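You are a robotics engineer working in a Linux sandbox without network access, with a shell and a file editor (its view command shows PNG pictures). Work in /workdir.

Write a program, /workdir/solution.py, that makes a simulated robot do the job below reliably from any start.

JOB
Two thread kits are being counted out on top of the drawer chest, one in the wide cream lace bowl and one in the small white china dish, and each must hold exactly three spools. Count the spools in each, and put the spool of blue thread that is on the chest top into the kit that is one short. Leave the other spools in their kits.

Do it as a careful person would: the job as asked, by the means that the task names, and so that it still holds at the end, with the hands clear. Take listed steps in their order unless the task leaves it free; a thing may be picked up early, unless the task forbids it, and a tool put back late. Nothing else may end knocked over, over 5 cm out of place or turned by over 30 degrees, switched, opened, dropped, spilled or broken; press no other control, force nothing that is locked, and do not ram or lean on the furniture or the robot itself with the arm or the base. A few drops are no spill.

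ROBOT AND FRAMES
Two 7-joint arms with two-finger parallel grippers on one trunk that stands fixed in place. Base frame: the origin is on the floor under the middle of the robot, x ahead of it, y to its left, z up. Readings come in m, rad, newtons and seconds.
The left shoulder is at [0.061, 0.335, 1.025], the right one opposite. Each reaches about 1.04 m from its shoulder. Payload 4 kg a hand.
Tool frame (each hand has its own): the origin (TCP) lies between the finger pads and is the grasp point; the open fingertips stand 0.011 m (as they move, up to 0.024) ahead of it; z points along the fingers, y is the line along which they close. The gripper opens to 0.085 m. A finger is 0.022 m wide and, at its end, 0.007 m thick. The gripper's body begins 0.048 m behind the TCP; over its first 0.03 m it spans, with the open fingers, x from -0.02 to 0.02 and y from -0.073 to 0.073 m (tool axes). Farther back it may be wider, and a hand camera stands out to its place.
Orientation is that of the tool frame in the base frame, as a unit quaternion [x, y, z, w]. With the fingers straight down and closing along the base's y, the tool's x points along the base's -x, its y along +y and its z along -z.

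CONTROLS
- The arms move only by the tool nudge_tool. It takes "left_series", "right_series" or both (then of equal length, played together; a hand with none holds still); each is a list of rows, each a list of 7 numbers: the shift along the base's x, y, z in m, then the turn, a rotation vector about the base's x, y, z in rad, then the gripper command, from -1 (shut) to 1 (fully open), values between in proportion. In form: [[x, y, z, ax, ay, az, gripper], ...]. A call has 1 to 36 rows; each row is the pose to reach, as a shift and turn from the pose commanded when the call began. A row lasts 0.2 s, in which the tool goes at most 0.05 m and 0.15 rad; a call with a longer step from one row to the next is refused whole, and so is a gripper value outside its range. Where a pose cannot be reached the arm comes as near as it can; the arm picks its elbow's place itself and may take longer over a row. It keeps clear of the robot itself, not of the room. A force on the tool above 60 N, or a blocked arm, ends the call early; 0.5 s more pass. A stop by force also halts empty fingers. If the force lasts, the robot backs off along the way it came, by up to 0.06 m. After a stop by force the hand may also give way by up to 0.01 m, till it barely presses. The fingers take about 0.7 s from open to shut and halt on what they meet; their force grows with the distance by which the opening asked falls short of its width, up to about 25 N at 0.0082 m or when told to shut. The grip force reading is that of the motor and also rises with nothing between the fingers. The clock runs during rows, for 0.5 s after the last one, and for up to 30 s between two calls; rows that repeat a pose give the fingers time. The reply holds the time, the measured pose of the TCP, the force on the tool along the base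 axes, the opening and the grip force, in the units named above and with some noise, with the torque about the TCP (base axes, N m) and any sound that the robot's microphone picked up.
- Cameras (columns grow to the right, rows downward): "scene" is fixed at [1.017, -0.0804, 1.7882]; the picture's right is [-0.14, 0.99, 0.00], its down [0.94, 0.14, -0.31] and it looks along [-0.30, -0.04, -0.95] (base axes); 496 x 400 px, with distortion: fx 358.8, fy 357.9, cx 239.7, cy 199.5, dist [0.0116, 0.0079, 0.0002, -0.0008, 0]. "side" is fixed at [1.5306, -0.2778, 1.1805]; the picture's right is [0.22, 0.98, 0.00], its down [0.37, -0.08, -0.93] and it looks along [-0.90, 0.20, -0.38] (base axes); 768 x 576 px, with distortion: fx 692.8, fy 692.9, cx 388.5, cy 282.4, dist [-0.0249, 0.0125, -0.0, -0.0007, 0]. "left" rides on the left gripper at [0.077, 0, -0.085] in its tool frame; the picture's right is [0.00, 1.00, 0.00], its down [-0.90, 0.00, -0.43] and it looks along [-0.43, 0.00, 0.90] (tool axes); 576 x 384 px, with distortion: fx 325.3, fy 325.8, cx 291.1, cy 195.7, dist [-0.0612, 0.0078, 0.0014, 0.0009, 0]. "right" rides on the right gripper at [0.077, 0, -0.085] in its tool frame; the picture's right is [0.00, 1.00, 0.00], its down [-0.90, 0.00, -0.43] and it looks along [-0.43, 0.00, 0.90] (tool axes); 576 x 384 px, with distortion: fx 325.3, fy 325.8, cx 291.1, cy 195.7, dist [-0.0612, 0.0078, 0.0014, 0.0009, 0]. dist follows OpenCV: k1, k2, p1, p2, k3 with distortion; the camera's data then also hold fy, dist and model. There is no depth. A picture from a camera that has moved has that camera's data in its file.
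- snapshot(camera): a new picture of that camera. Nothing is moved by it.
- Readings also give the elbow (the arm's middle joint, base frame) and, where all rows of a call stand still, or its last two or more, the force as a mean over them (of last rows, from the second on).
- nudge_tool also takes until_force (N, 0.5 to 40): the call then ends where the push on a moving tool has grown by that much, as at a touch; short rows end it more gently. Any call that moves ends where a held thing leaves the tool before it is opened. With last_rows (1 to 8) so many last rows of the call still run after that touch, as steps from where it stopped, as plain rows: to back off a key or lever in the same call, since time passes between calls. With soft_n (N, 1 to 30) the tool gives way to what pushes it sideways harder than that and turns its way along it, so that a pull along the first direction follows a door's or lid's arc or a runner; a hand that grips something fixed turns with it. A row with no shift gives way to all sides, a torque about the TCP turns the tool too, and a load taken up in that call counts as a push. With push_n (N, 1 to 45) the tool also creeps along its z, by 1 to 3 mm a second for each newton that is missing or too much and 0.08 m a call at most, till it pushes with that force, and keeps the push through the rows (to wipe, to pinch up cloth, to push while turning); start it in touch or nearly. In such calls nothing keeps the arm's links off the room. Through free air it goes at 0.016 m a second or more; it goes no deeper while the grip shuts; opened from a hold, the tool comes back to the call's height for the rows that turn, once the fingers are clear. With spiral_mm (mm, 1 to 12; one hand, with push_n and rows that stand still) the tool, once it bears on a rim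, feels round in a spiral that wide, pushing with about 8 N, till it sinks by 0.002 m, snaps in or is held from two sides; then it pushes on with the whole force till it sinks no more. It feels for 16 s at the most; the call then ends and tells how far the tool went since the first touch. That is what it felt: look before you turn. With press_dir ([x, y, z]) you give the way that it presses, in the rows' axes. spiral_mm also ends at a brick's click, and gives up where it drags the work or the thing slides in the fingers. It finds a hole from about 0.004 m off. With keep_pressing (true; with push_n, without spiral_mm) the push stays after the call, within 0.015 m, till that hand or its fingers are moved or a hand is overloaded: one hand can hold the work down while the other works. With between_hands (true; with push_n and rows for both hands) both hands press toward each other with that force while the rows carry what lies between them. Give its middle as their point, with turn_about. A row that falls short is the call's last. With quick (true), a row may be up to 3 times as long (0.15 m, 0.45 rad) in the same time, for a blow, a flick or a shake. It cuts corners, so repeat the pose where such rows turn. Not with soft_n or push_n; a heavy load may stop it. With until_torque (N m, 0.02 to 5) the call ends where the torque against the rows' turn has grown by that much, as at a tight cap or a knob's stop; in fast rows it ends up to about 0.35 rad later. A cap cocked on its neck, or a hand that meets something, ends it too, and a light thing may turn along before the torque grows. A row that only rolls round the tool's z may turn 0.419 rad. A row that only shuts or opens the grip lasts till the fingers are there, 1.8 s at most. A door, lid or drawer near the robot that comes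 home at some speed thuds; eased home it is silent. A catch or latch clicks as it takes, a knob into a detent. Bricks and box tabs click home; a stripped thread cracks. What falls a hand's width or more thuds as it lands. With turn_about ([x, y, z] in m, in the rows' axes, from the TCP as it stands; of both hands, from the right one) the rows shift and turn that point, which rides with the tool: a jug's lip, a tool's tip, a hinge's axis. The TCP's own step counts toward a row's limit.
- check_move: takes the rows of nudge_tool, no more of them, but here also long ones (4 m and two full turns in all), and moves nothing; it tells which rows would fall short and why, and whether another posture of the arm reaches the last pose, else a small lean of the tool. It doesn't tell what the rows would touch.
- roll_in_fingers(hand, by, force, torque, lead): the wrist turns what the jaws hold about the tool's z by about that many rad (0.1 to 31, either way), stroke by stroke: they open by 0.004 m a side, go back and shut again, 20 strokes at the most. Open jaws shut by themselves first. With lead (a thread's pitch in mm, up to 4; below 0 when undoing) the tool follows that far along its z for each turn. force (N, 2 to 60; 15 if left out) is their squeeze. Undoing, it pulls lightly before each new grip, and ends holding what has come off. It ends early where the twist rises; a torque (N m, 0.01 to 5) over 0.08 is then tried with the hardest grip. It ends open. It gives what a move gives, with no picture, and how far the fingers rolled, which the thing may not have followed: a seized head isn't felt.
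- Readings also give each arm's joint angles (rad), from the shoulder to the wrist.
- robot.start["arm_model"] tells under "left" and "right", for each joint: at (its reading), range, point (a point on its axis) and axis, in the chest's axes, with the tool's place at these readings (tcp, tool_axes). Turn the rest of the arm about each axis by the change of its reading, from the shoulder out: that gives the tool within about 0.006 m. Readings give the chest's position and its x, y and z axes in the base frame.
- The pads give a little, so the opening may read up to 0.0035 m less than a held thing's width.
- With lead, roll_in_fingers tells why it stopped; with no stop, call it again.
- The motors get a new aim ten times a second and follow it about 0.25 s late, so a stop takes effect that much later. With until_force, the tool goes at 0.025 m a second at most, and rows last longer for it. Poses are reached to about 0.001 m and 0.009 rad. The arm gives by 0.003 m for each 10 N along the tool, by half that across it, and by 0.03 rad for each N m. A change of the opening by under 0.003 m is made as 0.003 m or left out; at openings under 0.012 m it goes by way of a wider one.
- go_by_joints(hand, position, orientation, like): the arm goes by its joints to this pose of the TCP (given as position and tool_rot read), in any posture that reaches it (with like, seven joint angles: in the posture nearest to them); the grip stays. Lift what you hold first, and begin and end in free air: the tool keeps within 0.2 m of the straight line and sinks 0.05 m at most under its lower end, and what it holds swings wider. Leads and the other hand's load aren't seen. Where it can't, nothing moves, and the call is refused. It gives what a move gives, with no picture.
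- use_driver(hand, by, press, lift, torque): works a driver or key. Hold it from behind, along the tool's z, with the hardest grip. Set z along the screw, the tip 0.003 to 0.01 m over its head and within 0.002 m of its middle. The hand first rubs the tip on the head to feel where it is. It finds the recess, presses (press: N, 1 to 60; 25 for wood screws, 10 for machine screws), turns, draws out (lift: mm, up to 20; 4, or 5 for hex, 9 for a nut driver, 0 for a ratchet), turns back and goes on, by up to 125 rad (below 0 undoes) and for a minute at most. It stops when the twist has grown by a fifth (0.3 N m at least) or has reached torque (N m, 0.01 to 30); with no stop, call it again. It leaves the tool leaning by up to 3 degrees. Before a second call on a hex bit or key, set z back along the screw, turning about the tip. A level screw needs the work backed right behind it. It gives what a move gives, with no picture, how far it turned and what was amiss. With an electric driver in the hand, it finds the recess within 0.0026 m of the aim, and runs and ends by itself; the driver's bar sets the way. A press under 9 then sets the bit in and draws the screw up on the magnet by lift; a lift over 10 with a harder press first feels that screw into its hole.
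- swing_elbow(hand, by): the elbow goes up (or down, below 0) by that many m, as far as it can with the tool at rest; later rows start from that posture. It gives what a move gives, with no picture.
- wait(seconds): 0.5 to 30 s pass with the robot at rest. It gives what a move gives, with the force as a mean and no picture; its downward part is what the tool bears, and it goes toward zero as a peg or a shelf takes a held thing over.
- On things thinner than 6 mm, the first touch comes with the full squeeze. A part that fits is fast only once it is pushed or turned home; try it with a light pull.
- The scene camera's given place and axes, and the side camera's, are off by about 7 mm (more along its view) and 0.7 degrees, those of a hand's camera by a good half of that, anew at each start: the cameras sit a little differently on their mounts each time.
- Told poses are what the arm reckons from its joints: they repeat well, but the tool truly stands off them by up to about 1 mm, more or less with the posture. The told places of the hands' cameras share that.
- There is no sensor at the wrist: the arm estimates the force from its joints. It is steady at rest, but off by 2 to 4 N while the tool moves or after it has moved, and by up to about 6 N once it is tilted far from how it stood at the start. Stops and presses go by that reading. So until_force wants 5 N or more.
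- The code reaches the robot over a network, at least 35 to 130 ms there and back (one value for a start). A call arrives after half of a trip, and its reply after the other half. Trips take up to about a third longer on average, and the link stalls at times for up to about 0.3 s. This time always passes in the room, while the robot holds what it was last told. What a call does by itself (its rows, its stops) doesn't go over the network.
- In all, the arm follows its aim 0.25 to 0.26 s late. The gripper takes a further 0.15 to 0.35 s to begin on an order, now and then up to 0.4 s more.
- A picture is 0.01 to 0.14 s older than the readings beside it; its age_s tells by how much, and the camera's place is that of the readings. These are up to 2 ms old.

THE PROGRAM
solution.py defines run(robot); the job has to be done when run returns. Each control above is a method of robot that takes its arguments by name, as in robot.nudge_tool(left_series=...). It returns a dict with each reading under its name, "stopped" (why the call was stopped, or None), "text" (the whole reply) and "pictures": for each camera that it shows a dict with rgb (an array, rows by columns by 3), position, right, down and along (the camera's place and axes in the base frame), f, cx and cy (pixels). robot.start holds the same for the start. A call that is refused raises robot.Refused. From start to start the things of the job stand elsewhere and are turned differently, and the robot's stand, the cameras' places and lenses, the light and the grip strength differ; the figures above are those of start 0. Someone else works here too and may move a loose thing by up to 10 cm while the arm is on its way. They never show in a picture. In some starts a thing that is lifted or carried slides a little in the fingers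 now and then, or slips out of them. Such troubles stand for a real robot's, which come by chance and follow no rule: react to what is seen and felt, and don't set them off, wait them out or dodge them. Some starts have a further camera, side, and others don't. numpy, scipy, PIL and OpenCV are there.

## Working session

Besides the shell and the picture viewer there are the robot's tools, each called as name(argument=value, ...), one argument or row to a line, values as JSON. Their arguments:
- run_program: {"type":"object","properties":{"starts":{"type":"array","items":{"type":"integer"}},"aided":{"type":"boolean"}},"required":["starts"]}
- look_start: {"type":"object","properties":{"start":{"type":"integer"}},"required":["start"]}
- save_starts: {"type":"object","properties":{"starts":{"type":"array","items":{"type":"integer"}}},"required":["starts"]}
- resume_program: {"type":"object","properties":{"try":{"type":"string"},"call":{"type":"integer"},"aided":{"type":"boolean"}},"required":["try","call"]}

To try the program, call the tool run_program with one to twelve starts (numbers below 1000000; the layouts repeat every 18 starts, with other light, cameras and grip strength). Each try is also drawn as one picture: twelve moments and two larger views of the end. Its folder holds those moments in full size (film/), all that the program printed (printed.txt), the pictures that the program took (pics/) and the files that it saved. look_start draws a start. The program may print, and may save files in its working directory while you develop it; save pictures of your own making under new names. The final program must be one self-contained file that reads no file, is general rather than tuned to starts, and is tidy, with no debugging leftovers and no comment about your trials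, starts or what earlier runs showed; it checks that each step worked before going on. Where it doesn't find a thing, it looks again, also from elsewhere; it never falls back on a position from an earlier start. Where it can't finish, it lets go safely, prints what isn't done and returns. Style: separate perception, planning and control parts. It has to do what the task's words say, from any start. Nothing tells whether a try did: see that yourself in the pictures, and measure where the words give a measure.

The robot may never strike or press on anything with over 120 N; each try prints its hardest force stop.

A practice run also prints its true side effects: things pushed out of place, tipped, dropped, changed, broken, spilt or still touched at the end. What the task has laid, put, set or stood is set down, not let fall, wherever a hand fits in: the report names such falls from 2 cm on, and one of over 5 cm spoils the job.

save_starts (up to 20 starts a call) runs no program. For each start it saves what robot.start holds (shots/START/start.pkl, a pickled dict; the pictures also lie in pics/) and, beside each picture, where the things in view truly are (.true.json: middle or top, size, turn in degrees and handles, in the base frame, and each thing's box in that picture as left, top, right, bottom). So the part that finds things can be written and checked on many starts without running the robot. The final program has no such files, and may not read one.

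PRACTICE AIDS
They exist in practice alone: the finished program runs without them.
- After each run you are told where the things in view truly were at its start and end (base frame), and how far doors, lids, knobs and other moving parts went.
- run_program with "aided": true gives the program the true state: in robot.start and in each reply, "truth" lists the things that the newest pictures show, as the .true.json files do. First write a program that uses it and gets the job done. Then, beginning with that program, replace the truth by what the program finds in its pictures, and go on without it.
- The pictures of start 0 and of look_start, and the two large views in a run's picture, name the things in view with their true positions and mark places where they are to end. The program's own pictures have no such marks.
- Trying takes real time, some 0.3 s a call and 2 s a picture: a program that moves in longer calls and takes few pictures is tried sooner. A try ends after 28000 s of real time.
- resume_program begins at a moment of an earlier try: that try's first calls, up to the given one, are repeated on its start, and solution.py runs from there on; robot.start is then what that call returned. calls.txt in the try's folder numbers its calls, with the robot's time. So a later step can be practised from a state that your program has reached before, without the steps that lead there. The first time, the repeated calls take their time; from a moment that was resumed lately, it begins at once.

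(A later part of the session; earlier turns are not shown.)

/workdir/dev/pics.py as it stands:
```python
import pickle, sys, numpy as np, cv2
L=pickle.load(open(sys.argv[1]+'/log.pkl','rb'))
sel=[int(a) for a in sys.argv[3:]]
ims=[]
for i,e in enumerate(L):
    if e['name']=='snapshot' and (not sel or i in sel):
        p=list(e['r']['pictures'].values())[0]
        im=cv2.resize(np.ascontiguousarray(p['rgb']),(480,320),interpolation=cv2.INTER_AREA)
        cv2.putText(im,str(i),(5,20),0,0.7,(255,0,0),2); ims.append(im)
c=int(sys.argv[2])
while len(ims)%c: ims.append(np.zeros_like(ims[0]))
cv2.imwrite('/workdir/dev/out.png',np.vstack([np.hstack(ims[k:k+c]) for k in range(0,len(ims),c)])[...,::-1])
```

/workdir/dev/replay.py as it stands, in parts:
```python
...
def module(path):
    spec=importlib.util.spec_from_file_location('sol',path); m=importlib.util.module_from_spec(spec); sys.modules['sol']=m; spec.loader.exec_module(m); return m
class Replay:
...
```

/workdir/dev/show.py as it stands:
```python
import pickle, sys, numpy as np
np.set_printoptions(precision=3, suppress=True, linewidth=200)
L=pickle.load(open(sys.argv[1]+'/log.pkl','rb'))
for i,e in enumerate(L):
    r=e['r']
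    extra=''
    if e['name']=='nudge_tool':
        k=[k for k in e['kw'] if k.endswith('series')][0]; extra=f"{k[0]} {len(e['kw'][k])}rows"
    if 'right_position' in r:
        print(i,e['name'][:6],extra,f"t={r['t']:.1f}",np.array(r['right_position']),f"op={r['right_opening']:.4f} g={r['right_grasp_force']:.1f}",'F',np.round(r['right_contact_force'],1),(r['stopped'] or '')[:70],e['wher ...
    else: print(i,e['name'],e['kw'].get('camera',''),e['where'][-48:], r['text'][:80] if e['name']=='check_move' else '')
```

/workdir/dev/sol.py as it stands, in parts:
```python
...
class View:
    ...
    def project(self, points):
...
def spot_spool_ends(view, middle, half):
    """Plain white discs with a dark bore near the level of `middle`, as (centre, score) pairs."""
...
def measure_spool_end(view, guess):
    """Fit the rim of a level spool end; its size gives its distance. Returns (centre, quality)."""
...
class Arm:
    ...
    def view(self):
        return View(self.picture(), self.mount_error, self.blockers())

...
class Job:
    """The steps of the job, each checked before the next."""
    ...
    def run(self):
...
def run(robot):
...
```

run_program(
  starts=[109,112,113,114,115,116,117,118,119,120,121,122],
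)

```text
start 109: the program ran to its end; ended at 69 s after 34 calls; force stops 0; side effects: none; picture: runs/012_start109/film.png
truly, at the start (base frame, m): thread spool middle [0.561, -0.09, 0.787], turned -160.0 degrees; lace bowl middle [0.899, -0.078, 0.778], turned -33.0 degrees; large lace snowflake middle [0.48, 0.043, 0.763], turned -33.0 degrees; thread spool middle [0.761, -0.258, 0.796], turned -44.0 degrees; tumbler ruler middle [0.695, 0.201, 0.859], turned -17.0 degrees; wrought easel middle [0.702, 0.214, 0.887], turned -17.0 degrees; thread spool middle [0.77, -0.226, 0.796], turned -46.0 degrees; small lace snowflake middle [0.58, 0.008, 0.763], turned -40.0 degrees; bead dish middle [0.774, -0.244, 0.779], turned -45.0 degrees; thread spool middle [0.793, -0.248, 0.795], turned -45.0 degrees; quilted placemat middle [0.674, 0.147, 0.761], its own corners [[0.422, 0.104, 0.762], [0.79, -0.063, 0.762], [0.931, 0.199, 0.762], [0.554, 0.357, 0.762]], 100% lying open; christmas stocking middle [0.715, -0.078, 0.762], its own corners [[0.561, 0.093, 0.763], [0.74, -0.272, 0.762], [0.803, 0.091, 0.763], [0.649, 0.118, 0.764]], 100% lying open
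truly, at the end (base frame, m): thread spool middle [0.881, -0.094, 0.789], turned -175.0 degrees; lace bowl middle [0.899, -0.078, 0.778], turned -33.0 degrees; thread spool middle [0.761, -0.258, 0.796], turned -44.0 degrees; thread spool middle [0.77, -0.226, 0.796], turned -46.0 degrees; thread spool middle [0.793, -0.248, 0.795], turned -45.0 degrees; bead dish middle [0.774, -0.244, 0.779], turned -45.0 degrees; wrought easel middle [0.702, 0.214, 0.887], turned -17.0 degrees; christmas stocking middle [0.715, -0.078, 0.762], its own corners [[0.561, 0.093, 0.763], [0.74, -0.272, 0.762], [0.803, 0.091, 0.763], [0.649, 0.118, 0.764]], 100% lying open; tumbler ruler middle [0.695, 0.201, 0.859], turned -17.0 degrees
truly, parts that move: top chest drawer slides from 0 (shut) to 344 (open) mm: 0 at the start, 0 to 0 on the way, 0 at the end; second chest drawer slides from 0 (shut) to 344 (open) mm: 0 at the start, 0 to 0 on the way, 0 at the end; third chest drawer slides from 0 (shut) to 344 (open) mm: 0 at the start, 0 to 0 on the way, 0 at the end
Counted 2 in the lace bowl, 3 in the china dish.
Done: the blue spool stands in the lace bowl, and each kit holds 3 spools.

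start 112: the program ran to its end; ended at 68 s after 34 calls; force stops 0; side effects: none; picture: runs/012_start112/film.png
truly, at the start (base frame, m): thread spool middle [0.575, -0.19, 0.787], turned -179.0 degrees; lace bowl middle [0.934, -0.184, 0.778], turned -33.0 degrees; large lace snowflake middle [0.515, -0.063, 0.763], turned -33.0 degrees; small lace snowflake middle [0.616, -0.098, 0.763], turned -40.0 degrees; tumbler ruler middle [0.73, 0.095, 0.859], turned -17.0 degrees; wrought easel middle [0.737, 0.108, 0.887], turned -17.0 degrees; quilted placemat middle [0.709, 0.041, 0.761], its own corners [[0.458, -0.002, 0.762], [0.825, -0.169, 0.762], [0.966, 0.093, 0.762], [0.59, 0.251, 0.762]], 100% lying open; thread spool middle [0.796, -0.364, 0.796], turned -44.0 degrees; thread spool middle [0.806, -0.332, 0.796], turned -46.0 degrees
truly, at the end (base frame, m): thread spool middle [0.917, -0.199, 0.789], turned 179.0 degrees; lace bowl middle [0.934, -0.184, 0.778], turned -33.0 degrees; thread spool middle [0.796, -0.364, 0.796], turned -44.0 degrees; thread spool middle [0.806, -0.332, 0.796], turned -46.0 degrees; small lace snowflake middle [0.616, -0.098, 0.763], turned -40.0 degrees; bead dish middle [0.81, -0.35, 0.779], turned -45.0 degrees; thread spool middle [0.828, -0.354, 0.795], turned -45.0 degrees; christmas stocking middle [0.75, -0.184, 0.762], its own corners [[0.596, -0.013, 0.763], [0.776, -0.378, 0.762], [0.838, -0.015, 0.763], [0.685, 0.012, 0.764]], 100% lying open; large lace snowflake middle [0.515, -0.063, 0.763], turned -33.0 degrees
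truly, parts that move: top chest drawer slides from 0 (shut) to 344 (open) mm: 0 at the start, 0 to 0 on the way, 0 at the end; second chest drawer slides from 0 (shut) to 344 (open) mm: 0 at the start, 0 to 0 on the way, 0 at the end; third chest drawer slides from 0 (shut) to 344 (open) mm: 0 at the start, 0 to 0 on the way, 0 at the end
Counted 2 in the lace bowl, 3 in the china dish.
Done: the blue spool stands in the lace bowl, and each kit holds 3 spools.

start 113: the program ran to its end; ended at 67 s after 33 calls; force stops 0; side effects: none; picture: runs/012_start113/film.png
truly, at the start (base frame, m): thread spool middle [0.535, -0.082, 0.787], turned 114.0 degrees; lace bowl middle [0.899, -0.078, 0.778], turned -33.0 degrees; large lace snowflake middle [0.48, 0.043, 0.763], turned -33.0 degrees; tumbler ruler middle [0.695, 0.201, 0.859], turned -17.0 degrees; wrought easel middle [0.702, 0.214, 0.887], turned -17.0 degrees; small lace snowflake middle [0.58, 0.008, 0.763], turned -40.0 degrees; thread spool middle [0.761, -0.258, 0.796], turned -44.0 degrees; thread spool middle [0.77, -0.226, 0.796], turned -46.0 degrees; quilted placemat middle [0.674, 0.147, 0.761], its own corners [[0.422, 0.104, 0.762], [0.79, -0.063, 0.762], [0.931, 0.199, 0.762], [0.554, 0.357, 0.762]], 100% lying open; bead dish middle [0.774, -0.244, 0.779], turned -45.0 degrees; thread spool middle [0.793, -0.248, 0.795], turned -45.0 degrees; christmas stocking middle [0.715, -0.078, 0.762], its own corners [[0.561, 0.093, 0.763], [0.74, -0.272, 0.762], [0.803, 0.091, 0.763], [0.649, 0.118, 0.764]], 100% lying open
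truly, at the end (base frame, m): thread spool middle [0.885, -0.096, 0.789], turned 97.0 degrees; lace bowl middle [0.899, -0.078, 0.778], turned -33.0 degrees; thread spool middle [0.761, -0.258, 0.796], turned -44.0 degrees; thread spool middle [0.77, -0.226, 0.796], turned -46.0 degrees; thread spool middle [0.793, -0.248, 0.795], turned -45.0 degrees; bead dish middle [0.774, -0.244, 0.779], turned -45.0 degrees; wrought easel middle [0.702, 0.214, 0.887], turned -17.0 degrees; christmas stocking middle [0.715, -0.078, 0.762], its own corners [[0.561, 0.093, 0.763], [0.74, -0.272, 0.762], [0.803, 0.091, 0.763], [0.649, 0.118, 0.764]], 100% lying open; tumbler ruler middle [0.695, 0.201, 0.859], turned -17.0 degrees
truly, parts that move: top chest drawer slides from 0 (shut) to 344 (open) mm: 0 at the start, 0 to 0 on the way, 0 at the end; second chest drawer slides from 0 (shut) to 344 (open) mm: 0 at the start, 0 to 0 on the way, 0 at the end; third chest drawer slides from 0 (shut) to 344 (open) mm: 0 at the start, 0 to 0 on the way, 0 at the end
Counted 2 in the lace bowl, 3 in the china dish.
Done: the blue spool stands in the lace bowl, and each kit holds 3 spools.

start 114: the program ran to its end; ended at 71 s after 34 calls; force stops 0; side effects: none; picture: runs/012_start114/film.png
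truly, at the start (base frame, m): thread spool middle [0.549, -0.086, 0.787], turned 80.0 degrees; lace bowl middle [0.899, -0.078, 0.778], turned -33.0 degrees; large lace snowflake middle [0.48, 0.043, 0.763], turned -33.0 degrees; tumbler ruler middle [0.695, 0.201, 0.859], turned -17.0 degrees; wrought easel middle [0.702, 0.214, 0.887], turned -17.0 degrees; small lace snowflake middle [0.58, 0.008, 0.763], turned -40.0 degrees; quilted placemat middle [0.674, 0.147, 0.761], its own corners [[0.422, 0.104, 0.762], [0.79, -0.063, 0.762], [0.931, 0.199, 0.762], [0.554, 0.357, 0.762]], 100% lying open; christmas stocking middle [0.715, -0.078, 0.762], its own corners [[0.561, 0.093, 0.763], [0.74, -0.272, 0.762], [0.803, 0.091, 0.763], [0.649, 0.118, 0.764]], 100% lying open
truly, at the end (base frame, m): thread spool middle [0.882, -0.094, 0.789], turned 64.0 degrees; lace bowl middle [0.899, -0.078, 0.778], turned -33.0 degrees; thread spool middle [0.761, -0.258, 0.796], turned -44.0 degrees; thread spool middle [0.77, -0.226, 0.796], turned -46.0 degrees; thread spool middle [0.793, -0.248, 0.795], turned -45.0 degrees; bead dish middle [0.774, -0.244, 0.779], turned -45.0 degrees; wrought easel middle [0.702, 0.214, 0.887], turned -17.0 degrees; christmas stocking middle [0.715, -0.078, 0.762], its own corners [[0.561, 0.093, 0.763], [0.74, -0.272, 0.762], [0.803, 0.091, 0.763], [0.649, 0.118, 0.764]], 100% lying open; tumbler ruler middle [0.695, 0.201, 0.859], turned -17.0 degrees
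truly, parts that move: top chest drawer slides from 0 (shut) to 344 (open) mm: 0 at the start, 0 to 0 on the way, 0 at the end; second chest drawer slides from 0 (shut) to 344 (open) mm: 0 at the start, 0 to 0 on the way, 0 at the end; third chest drawer slides from 0 (shut) to 344 (open) mm: 0 at the start, 0 to 0 on the way, 0 at the end
Counted 2 in the lace bowl, 3 in the china dish.
Done: the blue spool stands in the lace bowl, and each kit holds 3 spools.

start 115: the program ran to its end; ended at 67 s after 33 calls; force stops 0; side effects: none; picture: runs/012_start115/film.png
truly, at the start (base frame, m): thread spool middle [0.563, -0.109, 0.787], turned 48.0 degrees; lace bowl middle [0.899, -0.078, 0.778], turned -33.0 degrees; large lace snowflake middle [0.48, 0.043, 0.763], turned -33.0 degrees; tumbler ruler middle [0.695, 0.201, 0.859], turned -17.0 degrees; wrought easel middle [0.702, 0.214, 0.887], turned -17.0 degrees; small lace snowflake middle [0.58, 0.008, 0.763], turned -40.0 degrees; quilted placemat middle [0.674, 0.147, 0.761], its own corners [[0.422, 0.104, 0.762], [0.79, -0.063, 0.762], [0.931, 0.199, 0.762], [0.554, 0.357, 0.762]], 100% lying open; thread spool middle [0.761, -0.258, 0.796], turned -44.0 degrees; thread spool middle [0.771, -0.226, 0.796], turned -46.0 degrees; bead dish middle [0.774, -0.244, 0.779], turned -45.0 degrees; thread spool middle [0.793, -0.248, 0.795], turned -45.0 degrees
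truly, at the end (base frame, m): thread spool middle [0.883, -0.093, 0.789], turned 36.0 degrees; lace bowl middle [0.899, -0.078, 0.778], turned -33.0 degrees; thread spool middle [0.761, -0.258, 0.796], turned -44.0 degrees; thread spool middle [0.771, -0.226, 0.796], turned -46.0 degrees; thread spool middle [0.793, -0.248, 0.795], turned -45.0 degrees; bead dish middle [0.774, -0.244, 0.779], turned -45.0 degrees; wrought easel middle [0.702, 0.214, 0.887], turned -17.0 degrees; christmas stocking middle [0.715, -0.078, 0.762], its own corners [[0.561, 0.093, 0.763], [0.74, -0.272, 0.762], [0.803, 0.091, 0.763], [0.649, 0.118, 0.764]], 100% lying open; tumbler ruler middle [0.695, 0.201, 0.859], turned -17.0 degrees
truly, parts that move: top chest drawer slides from 0 (shut) to 344 (open) mm: 0 at the start, 0 to 0 on the way, 0 at the end; second chest drawer slides from 0 (shut) to 344 (open) mm: 0 at the start, 0 to 0 on the way, 0 at the end; third chest drawer slides from 0 (shut) to 344 (open) mm: 0 at the start, 0 to 0 on the way, 0 at the end
Counted 2 in the lace bowl, 3 in the china dish.
Done: the blue spool stands in the lace bowl, and each kit holds 3 spools.

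start 116: the program ran to its end; ended at 68 s after 35 calls; force stops 0; side effects: none; picture: runs/012_start116/film.png
truly, at the start (base frame, m): thread spool middle [0.605, -0.085, 0.787], turned -73.0 degrees; lace bowl middle [0.97, -0.078, 0.778], turned -33.0 degrees; large lace snowflake middle [0.551, 0.043, 0.763], turned -33.0 degrees; small lace snowflake middle [0.651, 0.008, 0.763], turned -40.0 degrees; tumbler ruler middle [0.765, 0.201, 0.859], turned -17.0 degrees; wrought easel middle [0.773, 0.213, 0.887], turned -17.0 degrees; quilted placemat middle [0.745, 0.147, 0.761], its own corners [[0.493, 0.104, 0.762], [0.861, -0.064, 0.762], [1.002, 0.199, 0.762], [0.625, 0.357, 0.762]], 100% lying open
truly, at the end (base frame, m): thread spool middle [0.953, -0.093, 0.789], turned -80.0 degrees; lace bowl middle [0.97, -0.078, 0.778], turned -33.0 degrees; thread spool middle [0.831, -0.258, 0.796], turned -44.0 degrees; thread spool middle [0.841, -0.226, 0.796], turned -46.0 degrees; bead dish middle [0.845, -0.244, 0.779], turned -45.0 degrees; thread spool middle [0.864, -0.249, 0.795], turned -45.0 degrees
truly, parts that move: top chest drawer slides from 0 (shut) to 344 (open) mm: 0 at the start, 0 to 0 on the way, 0 at the end; second chest drawer slides from 0 (shut) to 344 (open) mm: 0 at the start, 0 to 0 on the way, 0 at the end; third chest drawer slides from 0 (shut) to 344 (open) mm: 0 at the start, 0 to 0 on the way, 0 at the end
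Counted 2 in the lace bowl, 3 in the china dish.
Done: the blue spool stands in the lace bowl, and each kit holds 3 spools.

start 117: the program ran to its end; ended at 66 s after 33 calls; force stops 0; side effects: none; picture: runs/012_start117/film.png
truly, at the start (base frame, m): thread spool middle [0.614, -0.145, 0.787], turned 142.0 degrees; lace bowl middle [0.97, -0.148, 0.778], turned -33.0 degrees; large lace snowflake middle [0.551, -0.028, 0.763], turned -33.0 degrees; tumbler ruler middle [0.765, 0.13, 0.859], turned -17.0 degrees; wrought easel middle [0.773, 0.143, 0.887], turned -17.0 degrees; small lace snowflake middle [0.651, -0.062, 0.763], turned -40.0 degrees; quilted placemat middle [0.745, 0.076, 0.761], its own corners [[0.493, 0.034, 0.762], [0.861, -0.134, 0.762], [1.001, 0.129, 0.762], [0.625, 0.286, 0.762]], 100% lying open; christmas stocking middle [0.786, -0.149, 0.762], its own corners [[0.632, 0.022, 0.763], [0.811, -0.343, 0.762], [0.873, 0.02, 0.763], [0.72, 0.047, 0.764]], 100% lying open; top chest drawer middle [0.733, -0.072, 0.684], slid to 0.0 (shut 0.0, open 0.344)
truly, at the end (base frame, m): thread spool middle [0.957, -0.165, 0.789], turned 143.0 degrees; lace bowl middle [0.97, -0.148, 0.778], turned -33.0 degrees; thread spool middle [0.831, -0.328, 0.796], turned -44.0 degrees; thread spool middle [0.841, -0.297, 0.796], turned -46.0 degrees; small lace snowflake middle [0.651, -0.062, 0.763], turned -40.0 degrees; bead dish middle [0.845, -0.314, 0.779], turned -45.0 degrees; thread spool middle [0.864, -0.319, 0.795], turned -45.0 degrees; large lace snowflake middle [0.551, -0.028, 0.763], turned -33.0 degrees; christmas stocking middle [0.786, -0.149, 0.762], its own corners [[0.632, 0.022, 0.763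], [0.811, -0.343, 0.762], [0.873, 0.02, 0.763], [0.72, 0.047, 0.764]], 100% lying open
truly, parts that move: top chest drawer slides from 0 (shut) to 344 (open) mm: 0 at the start, 0 to 0 on the way, 0 at the end; second chest drawer slides from 0 (shut) to 344 (open) mm: 0 at the start, 0 to 0 on the way, 0 at the end; third chest drawer slides from 0 (shut) to 344 (open) mm: 0 at the start, 0 to 0 on the way, 0 at the end
Counted 2 in the lace bowl, 3 in the china dish.
Done: the blue spool stands in the lace bowl, and each kit holds 3 spools.

start 118: the program ran to its end; ended at 105 s after 56 calls; force stops 0; side effects: none; picture: runs/012_start118/film.png
truly, at the start (base frame, m): thread spool middle [0.646, -0.208, 0.787], turned -38.0 degrees; lace bowl middle [0.934, -0.184, 0.778], turned -33.0 degrees; large lace snowflake middle [0.515, -0.063, 0.763], turned -33.0 degrees; tumbler ruler middle [0.73, 0.095, 0.859], turned -17.0 degrees; wrought easel middle [0.737, 0.108, 0.887], turned -17.0 degrees; small lace snowflake middle [0.616, -0.098, 0.763], turned -40.0 degrees; quilted placemat middle [0.709, 0.041, 0.761], its own corners [[0.458, -0.002, 0.762], [0.825, -0.169, 0.762], [0.966, 0.093, 0.762], [0.59, 0.251, 0.762]], 100% lying open; thread spool middle [0.796, -0.364, 0.796], turned -44.0 degrees; thread spool middle [0.806, -0.332, 0.796], turned -46.0 degrees; bead dish middle [0.81, -0.35, 0.779], turned -45.0 degrees; thread spool middle [0.828, -0.354, 0.795], turned -45.0 degrees
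truly, at the end (base frame, m): thread spool middle [0.919, -0.197, 0.789], turned -35.0 degrees; lace bowl middle [0.934, -0.184, 0.778], turned -33.0 degrees; thread spool middle [0.796, -0.364, 0.796], turned -44.0 degrees; thread spool middle [0.806, -0.332, 0.796], turned -46.0 degrees; small lace snowflake middle [0.616, -0.098, 0.763], turned -40.0 degrees; bead dish middle [0.81, -0.35, 0.779], turned -45.0 degrees; thread spool middle [0.828, -0.354, 0.795], turned -45.0 degrees; christmas stocking middle [0.75, -0.184, 0.762], its own corners [[0.596, -0.013, 0.763], [0.776, -0.378, 0.762], [0.838, -0.015, 0.763], [0.685, 0.012, 0.764]], 100% lying open; large lace snowflake middle [0.515, -0.063, 0.763], turned -33.0 degrees
truly, parts that move: top chest drawer slides from 0 (shut) to 344 (open) mm: 0 at the start, 0 to 0 on the way, 0 at the end; second chest drawer slides from 0 (shut) to 344 (open) mm: 0 at the start, 0 to 0 on the way, 0 at the end; third chest drawer slides from 0 (shut) to 344 (open) mm: 0 at the start, 0 to 0 on the way, 0 at the end
Counted 2 in the lace bowl, 3 in the china dish.
The spool no longer sits upright in the fingers; looking again.
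Done: the blue spool stands in the lace bowl, and each kit holds 3 spools.

start 119: the program ran to its end; ended at 69 s after 34 calls; force stops 0; side effects: none; picture: runs/012_start119/film.png
truly, at the start (base frame, m): thread spool middle [0.612, -0.073, 0.787], turned 137.0 degrees; lace bowl middle [0.899, -0.078, 0.778], turned -33.0 degrees; large lace snowflake middle [0.48, 0.043, 0.763], turned -33.0 degrees; tumbler ruler middle [0.695, 0.201, 0.859], turned -17.0 degrees; wrought easel middle [0.702, 0.214, 0.887], turned -17.0 degrees; small lace snowflake middle [0.58, 0.008, 0.763], turned -40.0 degrees; thread spool middle [0.761, -0.258, 0.796], turned -44.0 degrees; thread spool middle [0.771, -0.226, 0.796], turned -45.0 degrees; bead dish middle [0.774, -0.244, 0.779], turned -45.0 degrees; thread spool middle [0.793, -0.249, 0.795], turned -45.0 degrees; quilted placemat middle [0.674, 0.147, 0.761], its own corners [[0.422, 0.104, 0.762], [0.79, -0.063, 0.762], [0.931, 0.199, 0.762], [0.554, 0.357, 0.762]], 100% lying open; christmas stocking middle [0.715, -0.078, 0.762], its own corners [[0.561, 0.093, 0.763], [0.74, -0.272, 0.762], [0.803, 0.091, 0.763], [0.649, 0.118, 0.764]], 100% lying open
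truly, at the end (base frame, m): thread spool middle [0.886, -0.097, 0.789], turned 133.0 degrees; lace bowl middle [0.899, -0.078, 0.778], turned -33.0 degrees; thread spool middle [0.761, -0.258, 0.796], turned -44.0 degrees; thread spool middle [0.771, -0.226, 0.796], turned -45.0 degrees; thread spool middle [0.793, -0.249, 0.795], turned -45.0 degrees; bead dish middle [0.774, -0.244, 0.779], turned -45.0 degrees; wrought easel middle [0.702, 0.214, 0.887], turned -17.0 degrees; christmas stocking middle [0.715, -0.078, 0.762], its own corners [[0.561, 0.093, 0.763], [0.74, -0.272, 0.762], [0.803, 0.091, 0.763], [0.649, 0.118, 0.764]], 100% lying open; tumbler ruler middle [0.695, 0.201, 0.859], turned -17.0 degrees
truly, parts that move: top chest drawer slides from 0 (shut) to 344 (open) mm: 0 at the start, 0 to 0 on the way, 0 at the end; second chest drawer slides from 0 (shut) to 344 (open) mm: 0 at the start, 0 to 0 on the way, 0 at the end; third chest drawer slides from 0 (shut) to 344 (open) mm: 0 at the start, 0 to 0 on the way, 0 at the end
Counted 2 in the lace bowl, 3 in the china dish.
Done: the blue spool stands in the lace bowl, and each kit holds 3 spools.

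start 120: the program ran to its end; ended at 69 s after 34 calls; force stops 0; side effects: none; picture: runs/012_start120/film.png
truly, at the start (base frame, m): thread spool middle [0.611, -0.082, 0.787], turned -32.0 degrees; lace bowl middle [0.899, -0.078, 0.778], turned -33.0 degrees; tumbler ruler middle [0.695, 0.201, 0.859], turned -17.0 degrees; wrought easel middle [0.702, 0.214, 0.887], turned -17.0 degrees; large lace snowflake middle [0.48, 0.043, 0.763], turned -33.0 degrees; quilted placemat middle [0.674, 0.147, 0.761], its own corners [[0.422, 0.104, 0.762], [0.79, -0.063, 0.762], [0.931, 0.199, 0.762], [0.554, 0.357, 0.762]], 100% lying open; small lace snowflake middle [0.58, 0.008, 0.763], turned -40.0 degrees; christmas stocking middle [0.715, -0.078, 0.762], its own corners [[0.561, 0.093, 0.763], [0.74, -0.272, 0.762], [0.803, 0.091, 0.763], [0.649, 0.118, 0.764]], 100% lying open; top chest drawer middle [0.663, -0.001, 0.684], slid to 0.0 (shut 0.0, open 0.344); thread spool middle [0.761, -0.258, 0.796], turned -44.0 degrees; thread spool middle [0.771, -0.226, 0.796], turned -46.0 degrees; bead dish middle [0.774, -0.244, 0.779], turned -45.0 degrees; thread spool middle [0.793, -0.249, 0.795], turned -45.0 degrees
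truly, at the end (base frame, m): thread spool middle [0.882, -0.099, 0.789], turned -46.0 degrees; lace bowl middle [0.899, -0.078, 0.778], turned -33.0 degrees; thread spool middle [0.761, -0.258, 0.796], turned -44.0 degrees; thread spool middle [0.771, -0.226, 0.796], turned -46.0 degrees; thread spool middle [0.793, -0.249, 0.795], turned -45.0 degrees; bead dish middle [0.774, -0.244, 0.779], turned -45.0 degrees; wrought easel middle [0.702, 0.214, 0.887], turned -17.0 degrees; christmas stocking middle [0.715, -0.078, 0.762], its own corners [[0.561, 0.093, 0.763], [0.74, -0.272, 0.762], [0.803, 0.091, 0.763], [0.649, 0.118, 0.764]], 100% lying open; tumbler ruler middle [0.695, 0.201, 0.859], turned -17.0 degrees
truly, parts that move: top chest drawer slides from 0 (shut) to 344 (open) mm: 0 at the start, 0 to 0 on the way, 0 at the end; second chest drawer slides from 0 (shut) to 344 (open) mm: 0 at the start, 0 to 0 on the way, 0 at the end; third chest drawer slides from 0 (shut) to 344 (open) mm: 0 at the start, 0 to 0 on the way, 0 at the end
Counted 2 in the lace bowl, 3 in the china dish.
Done: the blue spool stands in the lace bowl, and each kit holds 3 spools.

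start 121: the program ran to its end; ended at 69 s after 34 calls; force stops 0; side effects: none; picture: runs/012_start121/film.png
truly, at the start (base frame, m): thread spool middle [0.622, -0.082, 0.787], turned 137.0 degrees; lace bowl middle [0.97, -0.078, 0.778], turned -33.0 degrees; tumbler ruler middle [0.765, 0.201, 0.859], turned -17.0 degrees; wrought easel middle [0.773, 0.214, 0.887], turned -17.0 degrees; large lace snowflake middle [0.551, 0.043, 0.763], turned -33.0 degrees; small lace snowflake middle [0.651, 0.008, 0.763], turned -40.0 degrees; quilted placemat middle [0.745, 0.147, 0.761], its own corners [[0.493, 0.104, 0.762], [0.861, -0.063, 0.762], [1.001, 0.199, 0.762], [0.625, 0.357, 0.762]], 100% lying open; thread spool middle [0.831, -0.257, 0.796], turned -44.0 degrees; thread spool middle [0.841, -0.226, 0.796], turned -46.0 degrees
truly, at the end (base frame, m): thread spool middle [0.956, -0.095, 0.789], turned 133.0 degrees; lace bowl middle [0.97, -0.078, 0.778], turned -33.0 degrees; thread spool middle [0.831, -0.257, 0.796], turned -44.0 degrees; thread spool middle [0.841, -0.226, 0.796], turned -46.0 degrees; bead dish middle [0.845, -0.244, 0.779], turned -45.0 degrees; thread spool middle [0.864, -0.248, 0.795], turned -45.0 degrees
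truly, parts that move: top chest drawer slides from 0 (shut) to 344 (open) mm: 0 at the start, 0 to 0 on the way, 0 at the end; second chest drawer slides from 0 (shut) to 344 (open) mm: 0 at the start, 0 to 0 on the way, 0 at the end; third chest drawer slides from 0 (shut) to 344 (open) mm: 0 at the start, 0 to 0 on the way, 0 at the end
Counted 2 in the lace bowl, 3 in the china dish.
Done: the blue spool stands in the lace bowl, and each kit holds 3 spools.

start 122: the program ran to its end; ended at 70 s after 33 calls; force stops 0; side effects: none; picture: runs/012_start122/film.png
truly, at the start (base frame, m): thread spool middle [0.6, -0.12, 0.787], turned 45.0 degrees; lace bowl middle [0.934, -0.113, 0.778], turned -33.0 degrees; thread spool middle [0.796, -0.293, 0.796], turned -44.0 degrees; large lace snowflake middle [0.515, 0.008, 0.763], turned -33.0 degrees; thread spool middle [0.806, -0.261, 0.796], turned -46.0 degrees; tumbler ruler middle [0.73, 0.166, 0.859], turned -17.0 degrees; wrought easel middle [0.737, 0.178, 0.887], turned -17.0 degrees; bead dish middle [0.81, -0.279, 0.779], turned -45.0 degrees; small lace snowflake middle [0.615, -0.027, 0.763], turned -40.0 degrees; thread spool middle [0.828, -0.284, 0.795], turned -45.0 degrees; christmas stocking middle [0.751, -0.113, 0.762], its own corners [[0.596, 0.058, 0.763], [0.776, -0.307, 0.762], [0.838, 0.055, 0.763], [0.685, 0.082, 0.764]], 100% lying open; quilted placemat middle [0.709, 0.112, 0.761], its own corners [[0.458, 0.069, 0.762], [0.825, -0.099, 0.762], [0.966, 0.164, 0.762], [0.59, 0.322, 0.762]], 100% lying open
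truly, at the end (base frame, m): thread spool middle [0.918, -0.128, 0.789], turned 46.0 degrees; lace bowl middle [0.934, -0.113, 0.778], turned -33.0 degrees; thread spool middle [0.796, -0.293, 0.796], turned -44.0 degrees; thread spool middle [0.806, -0.261, 0.796], turned -46.0 degrees; bead dish middle [0.81, -0.279, 0.779], turned -45.0 degrees; thread spool middle [0.828, -0.284, 0.795], turned -45.0 degrees; christmas stocking middle [0.751, -0.113, 0.762], its own corners [[0.596, 0.058, 0.763], [0.776, -0.307, 0.762], [0.838, 0.055, 0.763], [0.685, 0.082, 0.764]], 100% lying open; small lace snowflake middle [0.615, -0.027, 0.763], turned -40.0 degrees
truly, parts that move: top chest drawer slides from 0 (shut) to 344 (open) mm: 0 at the start, 0 to 0 on the way, 0 at the end; second chest drawer slides from 0 (shut) to 344 (open) mm: 0 at the start, 0 to 0 on the way, 0 at the end; third chest drawer slides from 0 (shut) to 344 (open) mm: 0 at the start, 0 to 0 on the way, 0 at the end
Counted 2 in the lace bowl, 3 in the china dish.
Done: the blue spool stands in the lace bowl, and each kit holds 3 spools.
```

```bash
cd /workdir && python3 dev/show.py runs/012_start118 | sed -n 8,48p | cut -c1-200; python3 dev/pics.py runs/012_start118 3 11 13 14 15 16 17 18 19 20 21 22 23 24 25 26 27 28 29 30 31 32 33 34 35 36 37 38 39 40 41 42 43 44; python3 dev/t16.py runs/012*
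```

```text
7 snapshot right _blue_spool>blue_spool_near>look_at>view>picture 
8 nudge_ r 10rows t=28.4 [ 0.594 -0.254  0.855] op=0.0600 g=0.0 F [ 1.3  2.1 -1.9]  ain>_run_code>put_into>take>travel>follow>_nudge 
9 snapshot right ule_as_main>_run_code>put_into>take>view>picture 
10 nudge_ r 9rows t=31.0 [ 0.64  -0.212  0.802] op=0.0600 g=0.2 F [-1.5  1.7 -0.6]  le_as_main>_run_code>put_into>take>follow>_nudge 
11 snapshot right n>_run_code>put_into>take>centre_on>view>picture 
12 nudge_ r 1rows t=33.0 [ 0.64  -0.212  0.802] op=0.0301 g=21.6 F [-1.5  1.7 -0.5]  _main>_run_code>put_into>take>set_opening>_nudge 
13 nudge_ r 6rows t=34.8 [ 0.64  -0.212  0.843] op=0.0301 g=21.8 F [ 0.   2.2 -2.8]  e_as_main>_run_code>put_into>carry>follow>_nudge 
14 snapshot right _run_module_as_main>_run_code>put_into>picture 
15 nudge_ r 9rows t=37.5 [ 0.753 -0.21   0.848] op=0.0301 g=21.4 F [-0.4  1.4 -2.1]  >_run_code>put_into>approach>carry>follow>_nudge 
16 snapshot right dule_as_main>_run_code>put_into>approach>picture 
17 check_move  e_as_main>_run_code>let_go>put_on_top>can_follow every row is in reach
18 nudge_ r 9rows t=40.0 [ 0.64  -0.213  0.842] op=0.0301 g=21.3 F [-0.6  1.4 -1.5]  >_run_code>let_go>put_on_top>carry>follow>_nudge 
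19 nudge_ r 6rows t=41.8 [ 0.641 -0.213  0.81 ] op=0.0301 g=22.0 F [0.6 2.1 0. ]  e>let_go>put_on_top>set_down>carry>follow>_nudge 
20 nudge_ r 14rows t=43.4 [ 0.64  -0.212  0.81 ] op=0.0301 g=22.1 F [ 0.   3.1 -1. ] stopped in row 5 (right hand): the force on the tool changed by as muc _on_top>set_down>lower_until_touch>follow>_n
21 nudge_ r 14rows t=44.9 [ 0.64  -0.213  0.81 ] op=0.0301 g=21.5 F [ 0.   2.8 -0.6] stopped in row 5 (right hand): the force on the tool changed by as muc _on_top>set_down>lower_until_touch>follow>_n
22 nudge_ r 1rows t=46.0 [ 0.64  -0.213  0.81 ] op=0.0419 g=0.0 F [ 0.3  2.9 -1.6]  o>put_on_top>set_down>release>set_opening>_nudge 
23 nudge_ r 9rows t=48.4 [ 0.596 -0.254  0.862] op=0.0419 g=0.0 F [-1.3  2.  -1.3]  let_go>put_on_top>set_down>release>follow>_nudge 
24 nudge_ r 8rows t=50.5 [ 0.562 -0.285  0.901] op=0.0419 g=0.0 F [-0.5  3.2 -2.2]  un_module_as_main>_run_code>let_go>follow>_nudge 
25 nudge_ r 10rows t=53.7 [ 0.806 -0.205  0.962] op=0.0419 g=0.1 F [ 0.   3.1 -1.2]  de>update_kits>inspect_kits>travel>follow>_nudge 
26 snapshot right _main>_run_code>update_kits>inspect_kits>picture 
27 nudge_ r 9rows t=56.1 [ 0.676 -0.348  0.963] op=0.0419 g=0.1 F [-1.6  2.5 -1.8]  de>update_kits>inspect_kits>travel>follow>_nudge 
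28 snapshot right _main>_run_code>update_kits>inspect_kits>picture 
29 nudge_ r 10rows t=61.5 [ 0.469 -0.246  1.072] op=0.0419 g=0.1 F [-2.1  1.4 -2.4]  ool>blue_spool_near>look_at>travel>follow>_nudge 
30 snapshot right _blue_spool>blue_spool_near>look_at>view>picture 
31 nudge_ r 10rows t=66.9 [ 0.596 -0.253  0.853] op=0.0600 g=0.1 F [ 0.4  3.1 -0.7]  ain>_run_code>put_into>take>travel>follow>_nudge 
32 snapshot right ule_as_main>_run_code>put_into>take>view>picture 
33 nudge_ r 9rows t=69.5 [ 0.64  -0.212  0.802] op=0.0600 g=0.0 F [-1.2  2.6 -1.2]  le_as_main>_run_code>put_into>take>follow>_nudge 
34 snapshot right n>_run_code>put_into>take>centre_on>view>picture 
35 nudge_ r 1rows t=71.2 [ 0.64  -0.213  0.802] op=0.0301 g=21.7 F [-1.2  2.6 -1.2]  _main>_run_code>put_into>take>set_opening>_nudge 
36 nudge_ r 6rows t=73.0 [ 0.641 -0.213  0.843] op=0.0301 g=21.9 F [ 0.6  2.3 -3.7]  e_as_main>_run_code>put_into>carry>follow>_nudge 
37 snapshot right _run_module_as_main>_run_code>put_into>picture 
38 nudge_ r 9rows t=75.7 [ 0.755 -0.21   0.848] op=0.0301 g=21.9 F [-1.1  0.5 -1.8]  >_run_code>put_into>approach>carry>follow>_nudge 
39 snapshot right dule_as_main>_run_code>put_into>approach>picture 
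40 nudge_ r 8rows t=79.0 [ 0.847 -0.208  0.84 ] op=0.0301 g=21.6 F [ 0.2  2.1 -2.2]  >_run_code>put_into>approach>carry>follow>_nudge 
41 snapshot right dule_as_main>_run_code>put_into>approach>picture 
42 nudge_ r 7rows t=82.3 [ 0.913 -0.203  0.815] op=0.0301 g=21.8 F [-0.2  0.3 -1.5]  e_as_main>_run_code>put_into>carry>follow>_nudge 
43 snapshot right _run_module_as_main>_run_code>put_into>picture 
44 nudge_ r 5rows t=84.1 [ 0.913 -0.203  0.815] op=0.0301 g=21.5 F [-0.3  0.4 -1.6]  >_run_code>put_into>set_down>carry>follow>_nudge 
45 nudge_ r 14rows t=86.4 [ 0.912 -0.203  0.808] op=0.0301 g=22.4 F [-1.9  1.5 -0.1] stopped in row 8 (right hand): the force on the tool changed by as muc ut_into>set_down>lower_until_touch>follow>_n
46 nudge_ r 1rows t=87.5 [ 0.912 -0.203  0.808] op=0.0424 g=0.0 F [-1.8  1.7 -0.7]  ode>put_into>set_down>release>set_opening>_nudge 
47 nudge_ r 9rows t=89.9 [ 0.869 -0.246  0.86 ] op=0.0424 g=0.1 F [-0.7  2.3 -1.5]  run_code>put_into>set_down>release>follow>_nudge 
start118 Counted 2 in the lace bowl, 3 in the china dish. | The spool no longer sits upright in the fingers; looking again. | Done: the blue spool stands in the lace bowl, and each kit holds 3 spools. | 
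('blue_spool_near', False) 4 [(1.9, 4.7, 0.1, 'start113', 7), (2.0, 3.8, 0.22, 'start116', 7), (2.7, 3.6, 0.46, 'start121', 7)]
('blue_spool_near', True) 75 [(4.5, 4.2, 0.77, 'start114', 27), (7.0, 5.6, 0.94, 'start118', 30), (7.1, 9.6, 0.44, 'start112', 7), (7.2, 9.1, 0.49, 'start115', 7)]
('centre_on', True) 13 [(6.8, 7.9, 0.56, 'start109', 11), (8.0, 9.9, 0.51, 'start120', 11), (8.4, 8.8, 0.65, 'start113', 11), (8.5, 9.3, 0.62, 'start121', 11)]
('check_hold', False) 2 [(2.5, 4.4, 0.25, 'start121', 15), (2.6, 4.6, 0.27, 'start115', 14)]
('check_hold', True) 49 [(5.8, 5.7, 0.72, 'start118', 41), (6.1, 7.1, 0.55, 'start109', 15), (7.2, 7.0, 0.73, 'start109', 19), (7.9, 7.2, 0.79, 'start109', 21)]
('inspect_kits', False) 7 [(1.5, 3.8, 0.09, 'start116', 32), (1.5, 3.8, 0.11, 'start115', 30), (1.6, 3.8, 0.13, 'start118', 5)]
('inspect_kits', True) 138 [(3.6, 9.8, 0.07, 'start116', 5), (9.9, 9.0, 0.79, 'start109', 5), (10.3, 8.7, 0.88, 'start119', 5), (10.4, 9.4, 0.8, 'start109', 5)]
('kit_stayed', True) 48 [(6.1, 8.2, 0.45, 'start120', 17), (6.7, 8.6, 0.48, 'start109', 17), (7.0, 8.1, 0.56, 'start109', 17), (7.0, 8.8, 0.5, 'start120', 17)]
('take', False) 1 [(1.5, 3.7, 0.1, 'start109', 9)]
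('take', True) 13 [(7.8, 11.1, 0.4, 'start115', 9), (7.8, 11.6, 0.38, 'start121', 9), (7.9, 10.6, 0.45, 'start109', 9), (7.9, 10.9, 0.43, 'start122', 9)]
```

View /workdir/dev/out.png

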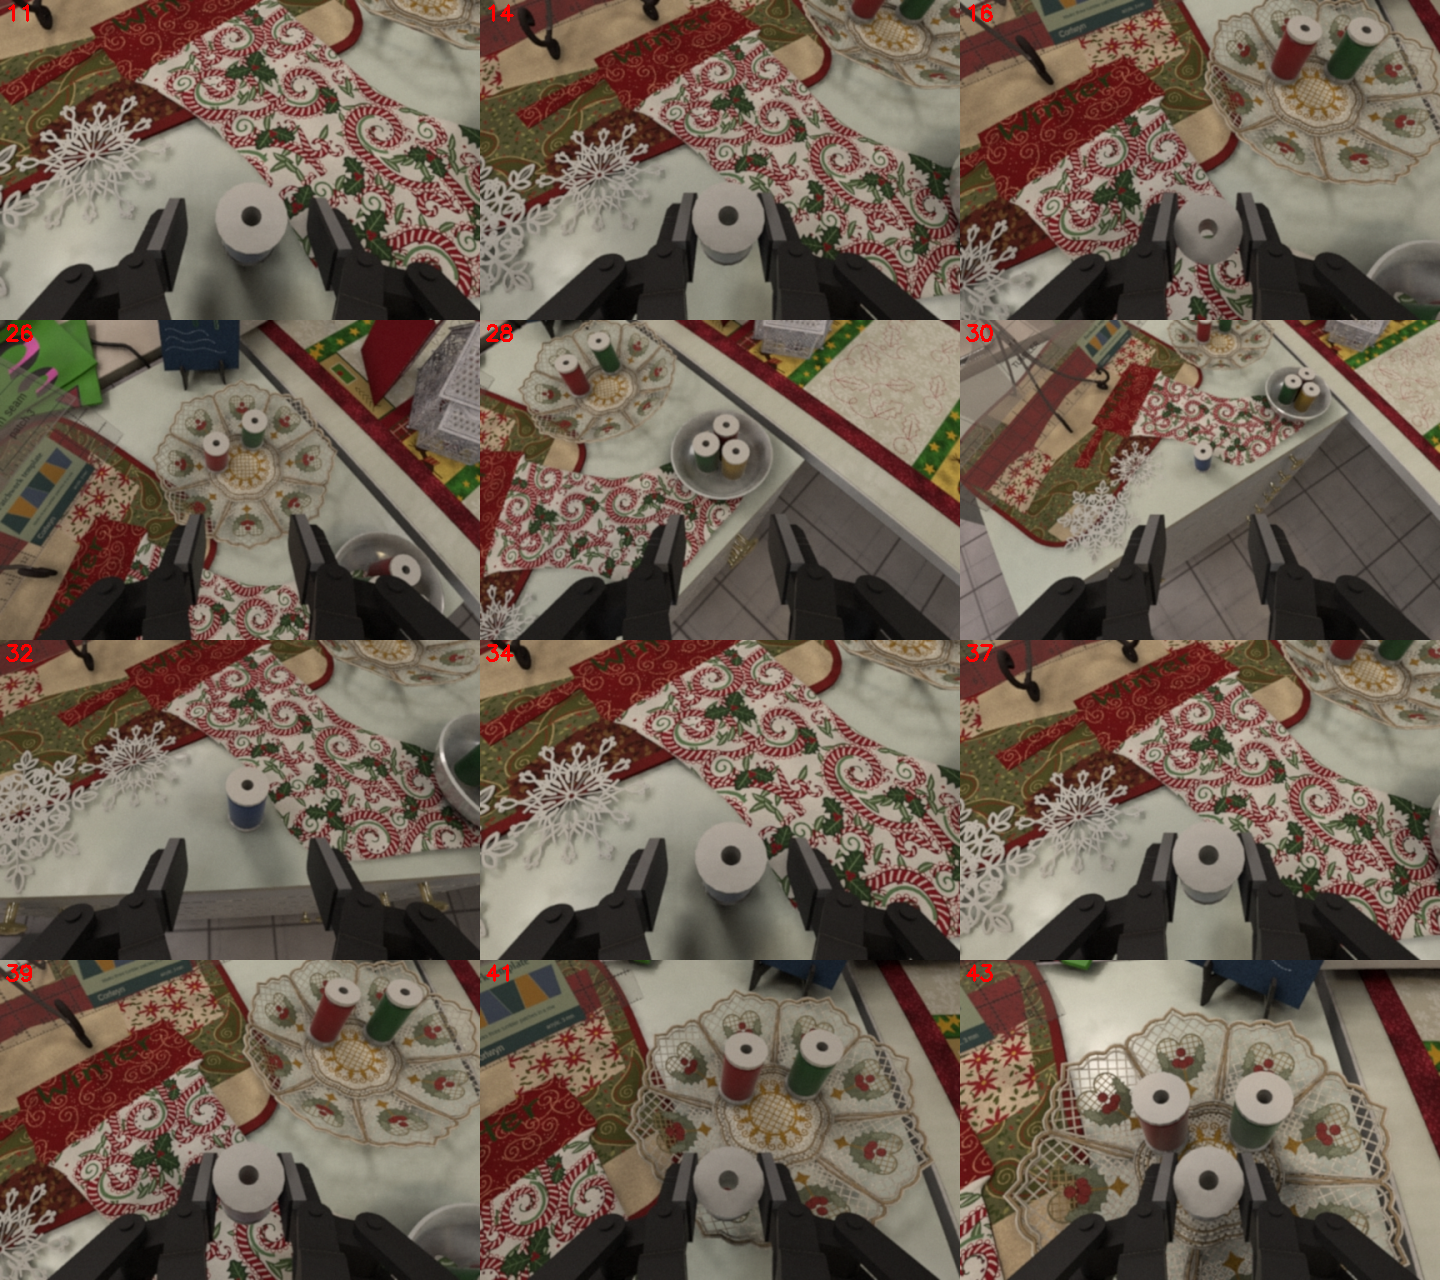

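```bash
cd /workdir && cat > dev/t17.py <<'EOF'
import sys; sys.path.insert(0,'dev')
from replay import *
import cv2
S=module('dev/sol.py'); rb=Replay('runs/012_start116'); job=S.Job(rb)
of=S.find_spool_ends; ims=[]
def fe(view,middle,half):
    if rb.i-1==5:
        im=np.clip(view.rgb,0,255).astype(np.uint8).copy()
        for spot,score in S.spot_spool_ends(view,middle,half+S.SPOOL_RADIUS):
            c,q=S.measure_spool_end(view,spot); print(spot,score,q,c)
            u,v=view.project(spot); cv2.circle(im,(int(u),int(v)),22,(255,0,0),1)
        cv2.imwrite('dev/out.png',cv2.resize(im,None,fx=2,fy=2)[...,::-1]); sys.exit()
    return of(view,middle,half)
S.find_spool_ends=fe
def rk(v,k,o=job.top.read_kit):
    if k.vessel is S.BOWL: S.find_spool_ends=of
    else: S.find_spool_ends=fe
    return o(v,k)
job.top.read_kit=rk
job.run()
EOF
python3 dev/t17.py
```

```text
[ 0.833  -0.2591  0.8198] 11.212469 0.9650428295135498 [ 0.8329 -0.2586  0.8214]
[ 0.8435 -0.2261  0.8198] 10.9688015 0.8666975498199463 [ 0.8427 -0.2265  0.8216]
[ 0.8675 -0.2485  0.8198] 9.995057 0.9346873760223389 [ 0.8691 -0.2489  0.8153]
[ 0.9185 -0.3191  0.8198] 9.805556 0.06983671337366104 [ 0.8951 -0.3128  0.8541]
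[ 0.824  -0.19    0.8198] 3.6756434 0.07988245785236359 [ 0.8432 -0.1625  0.7548]
```

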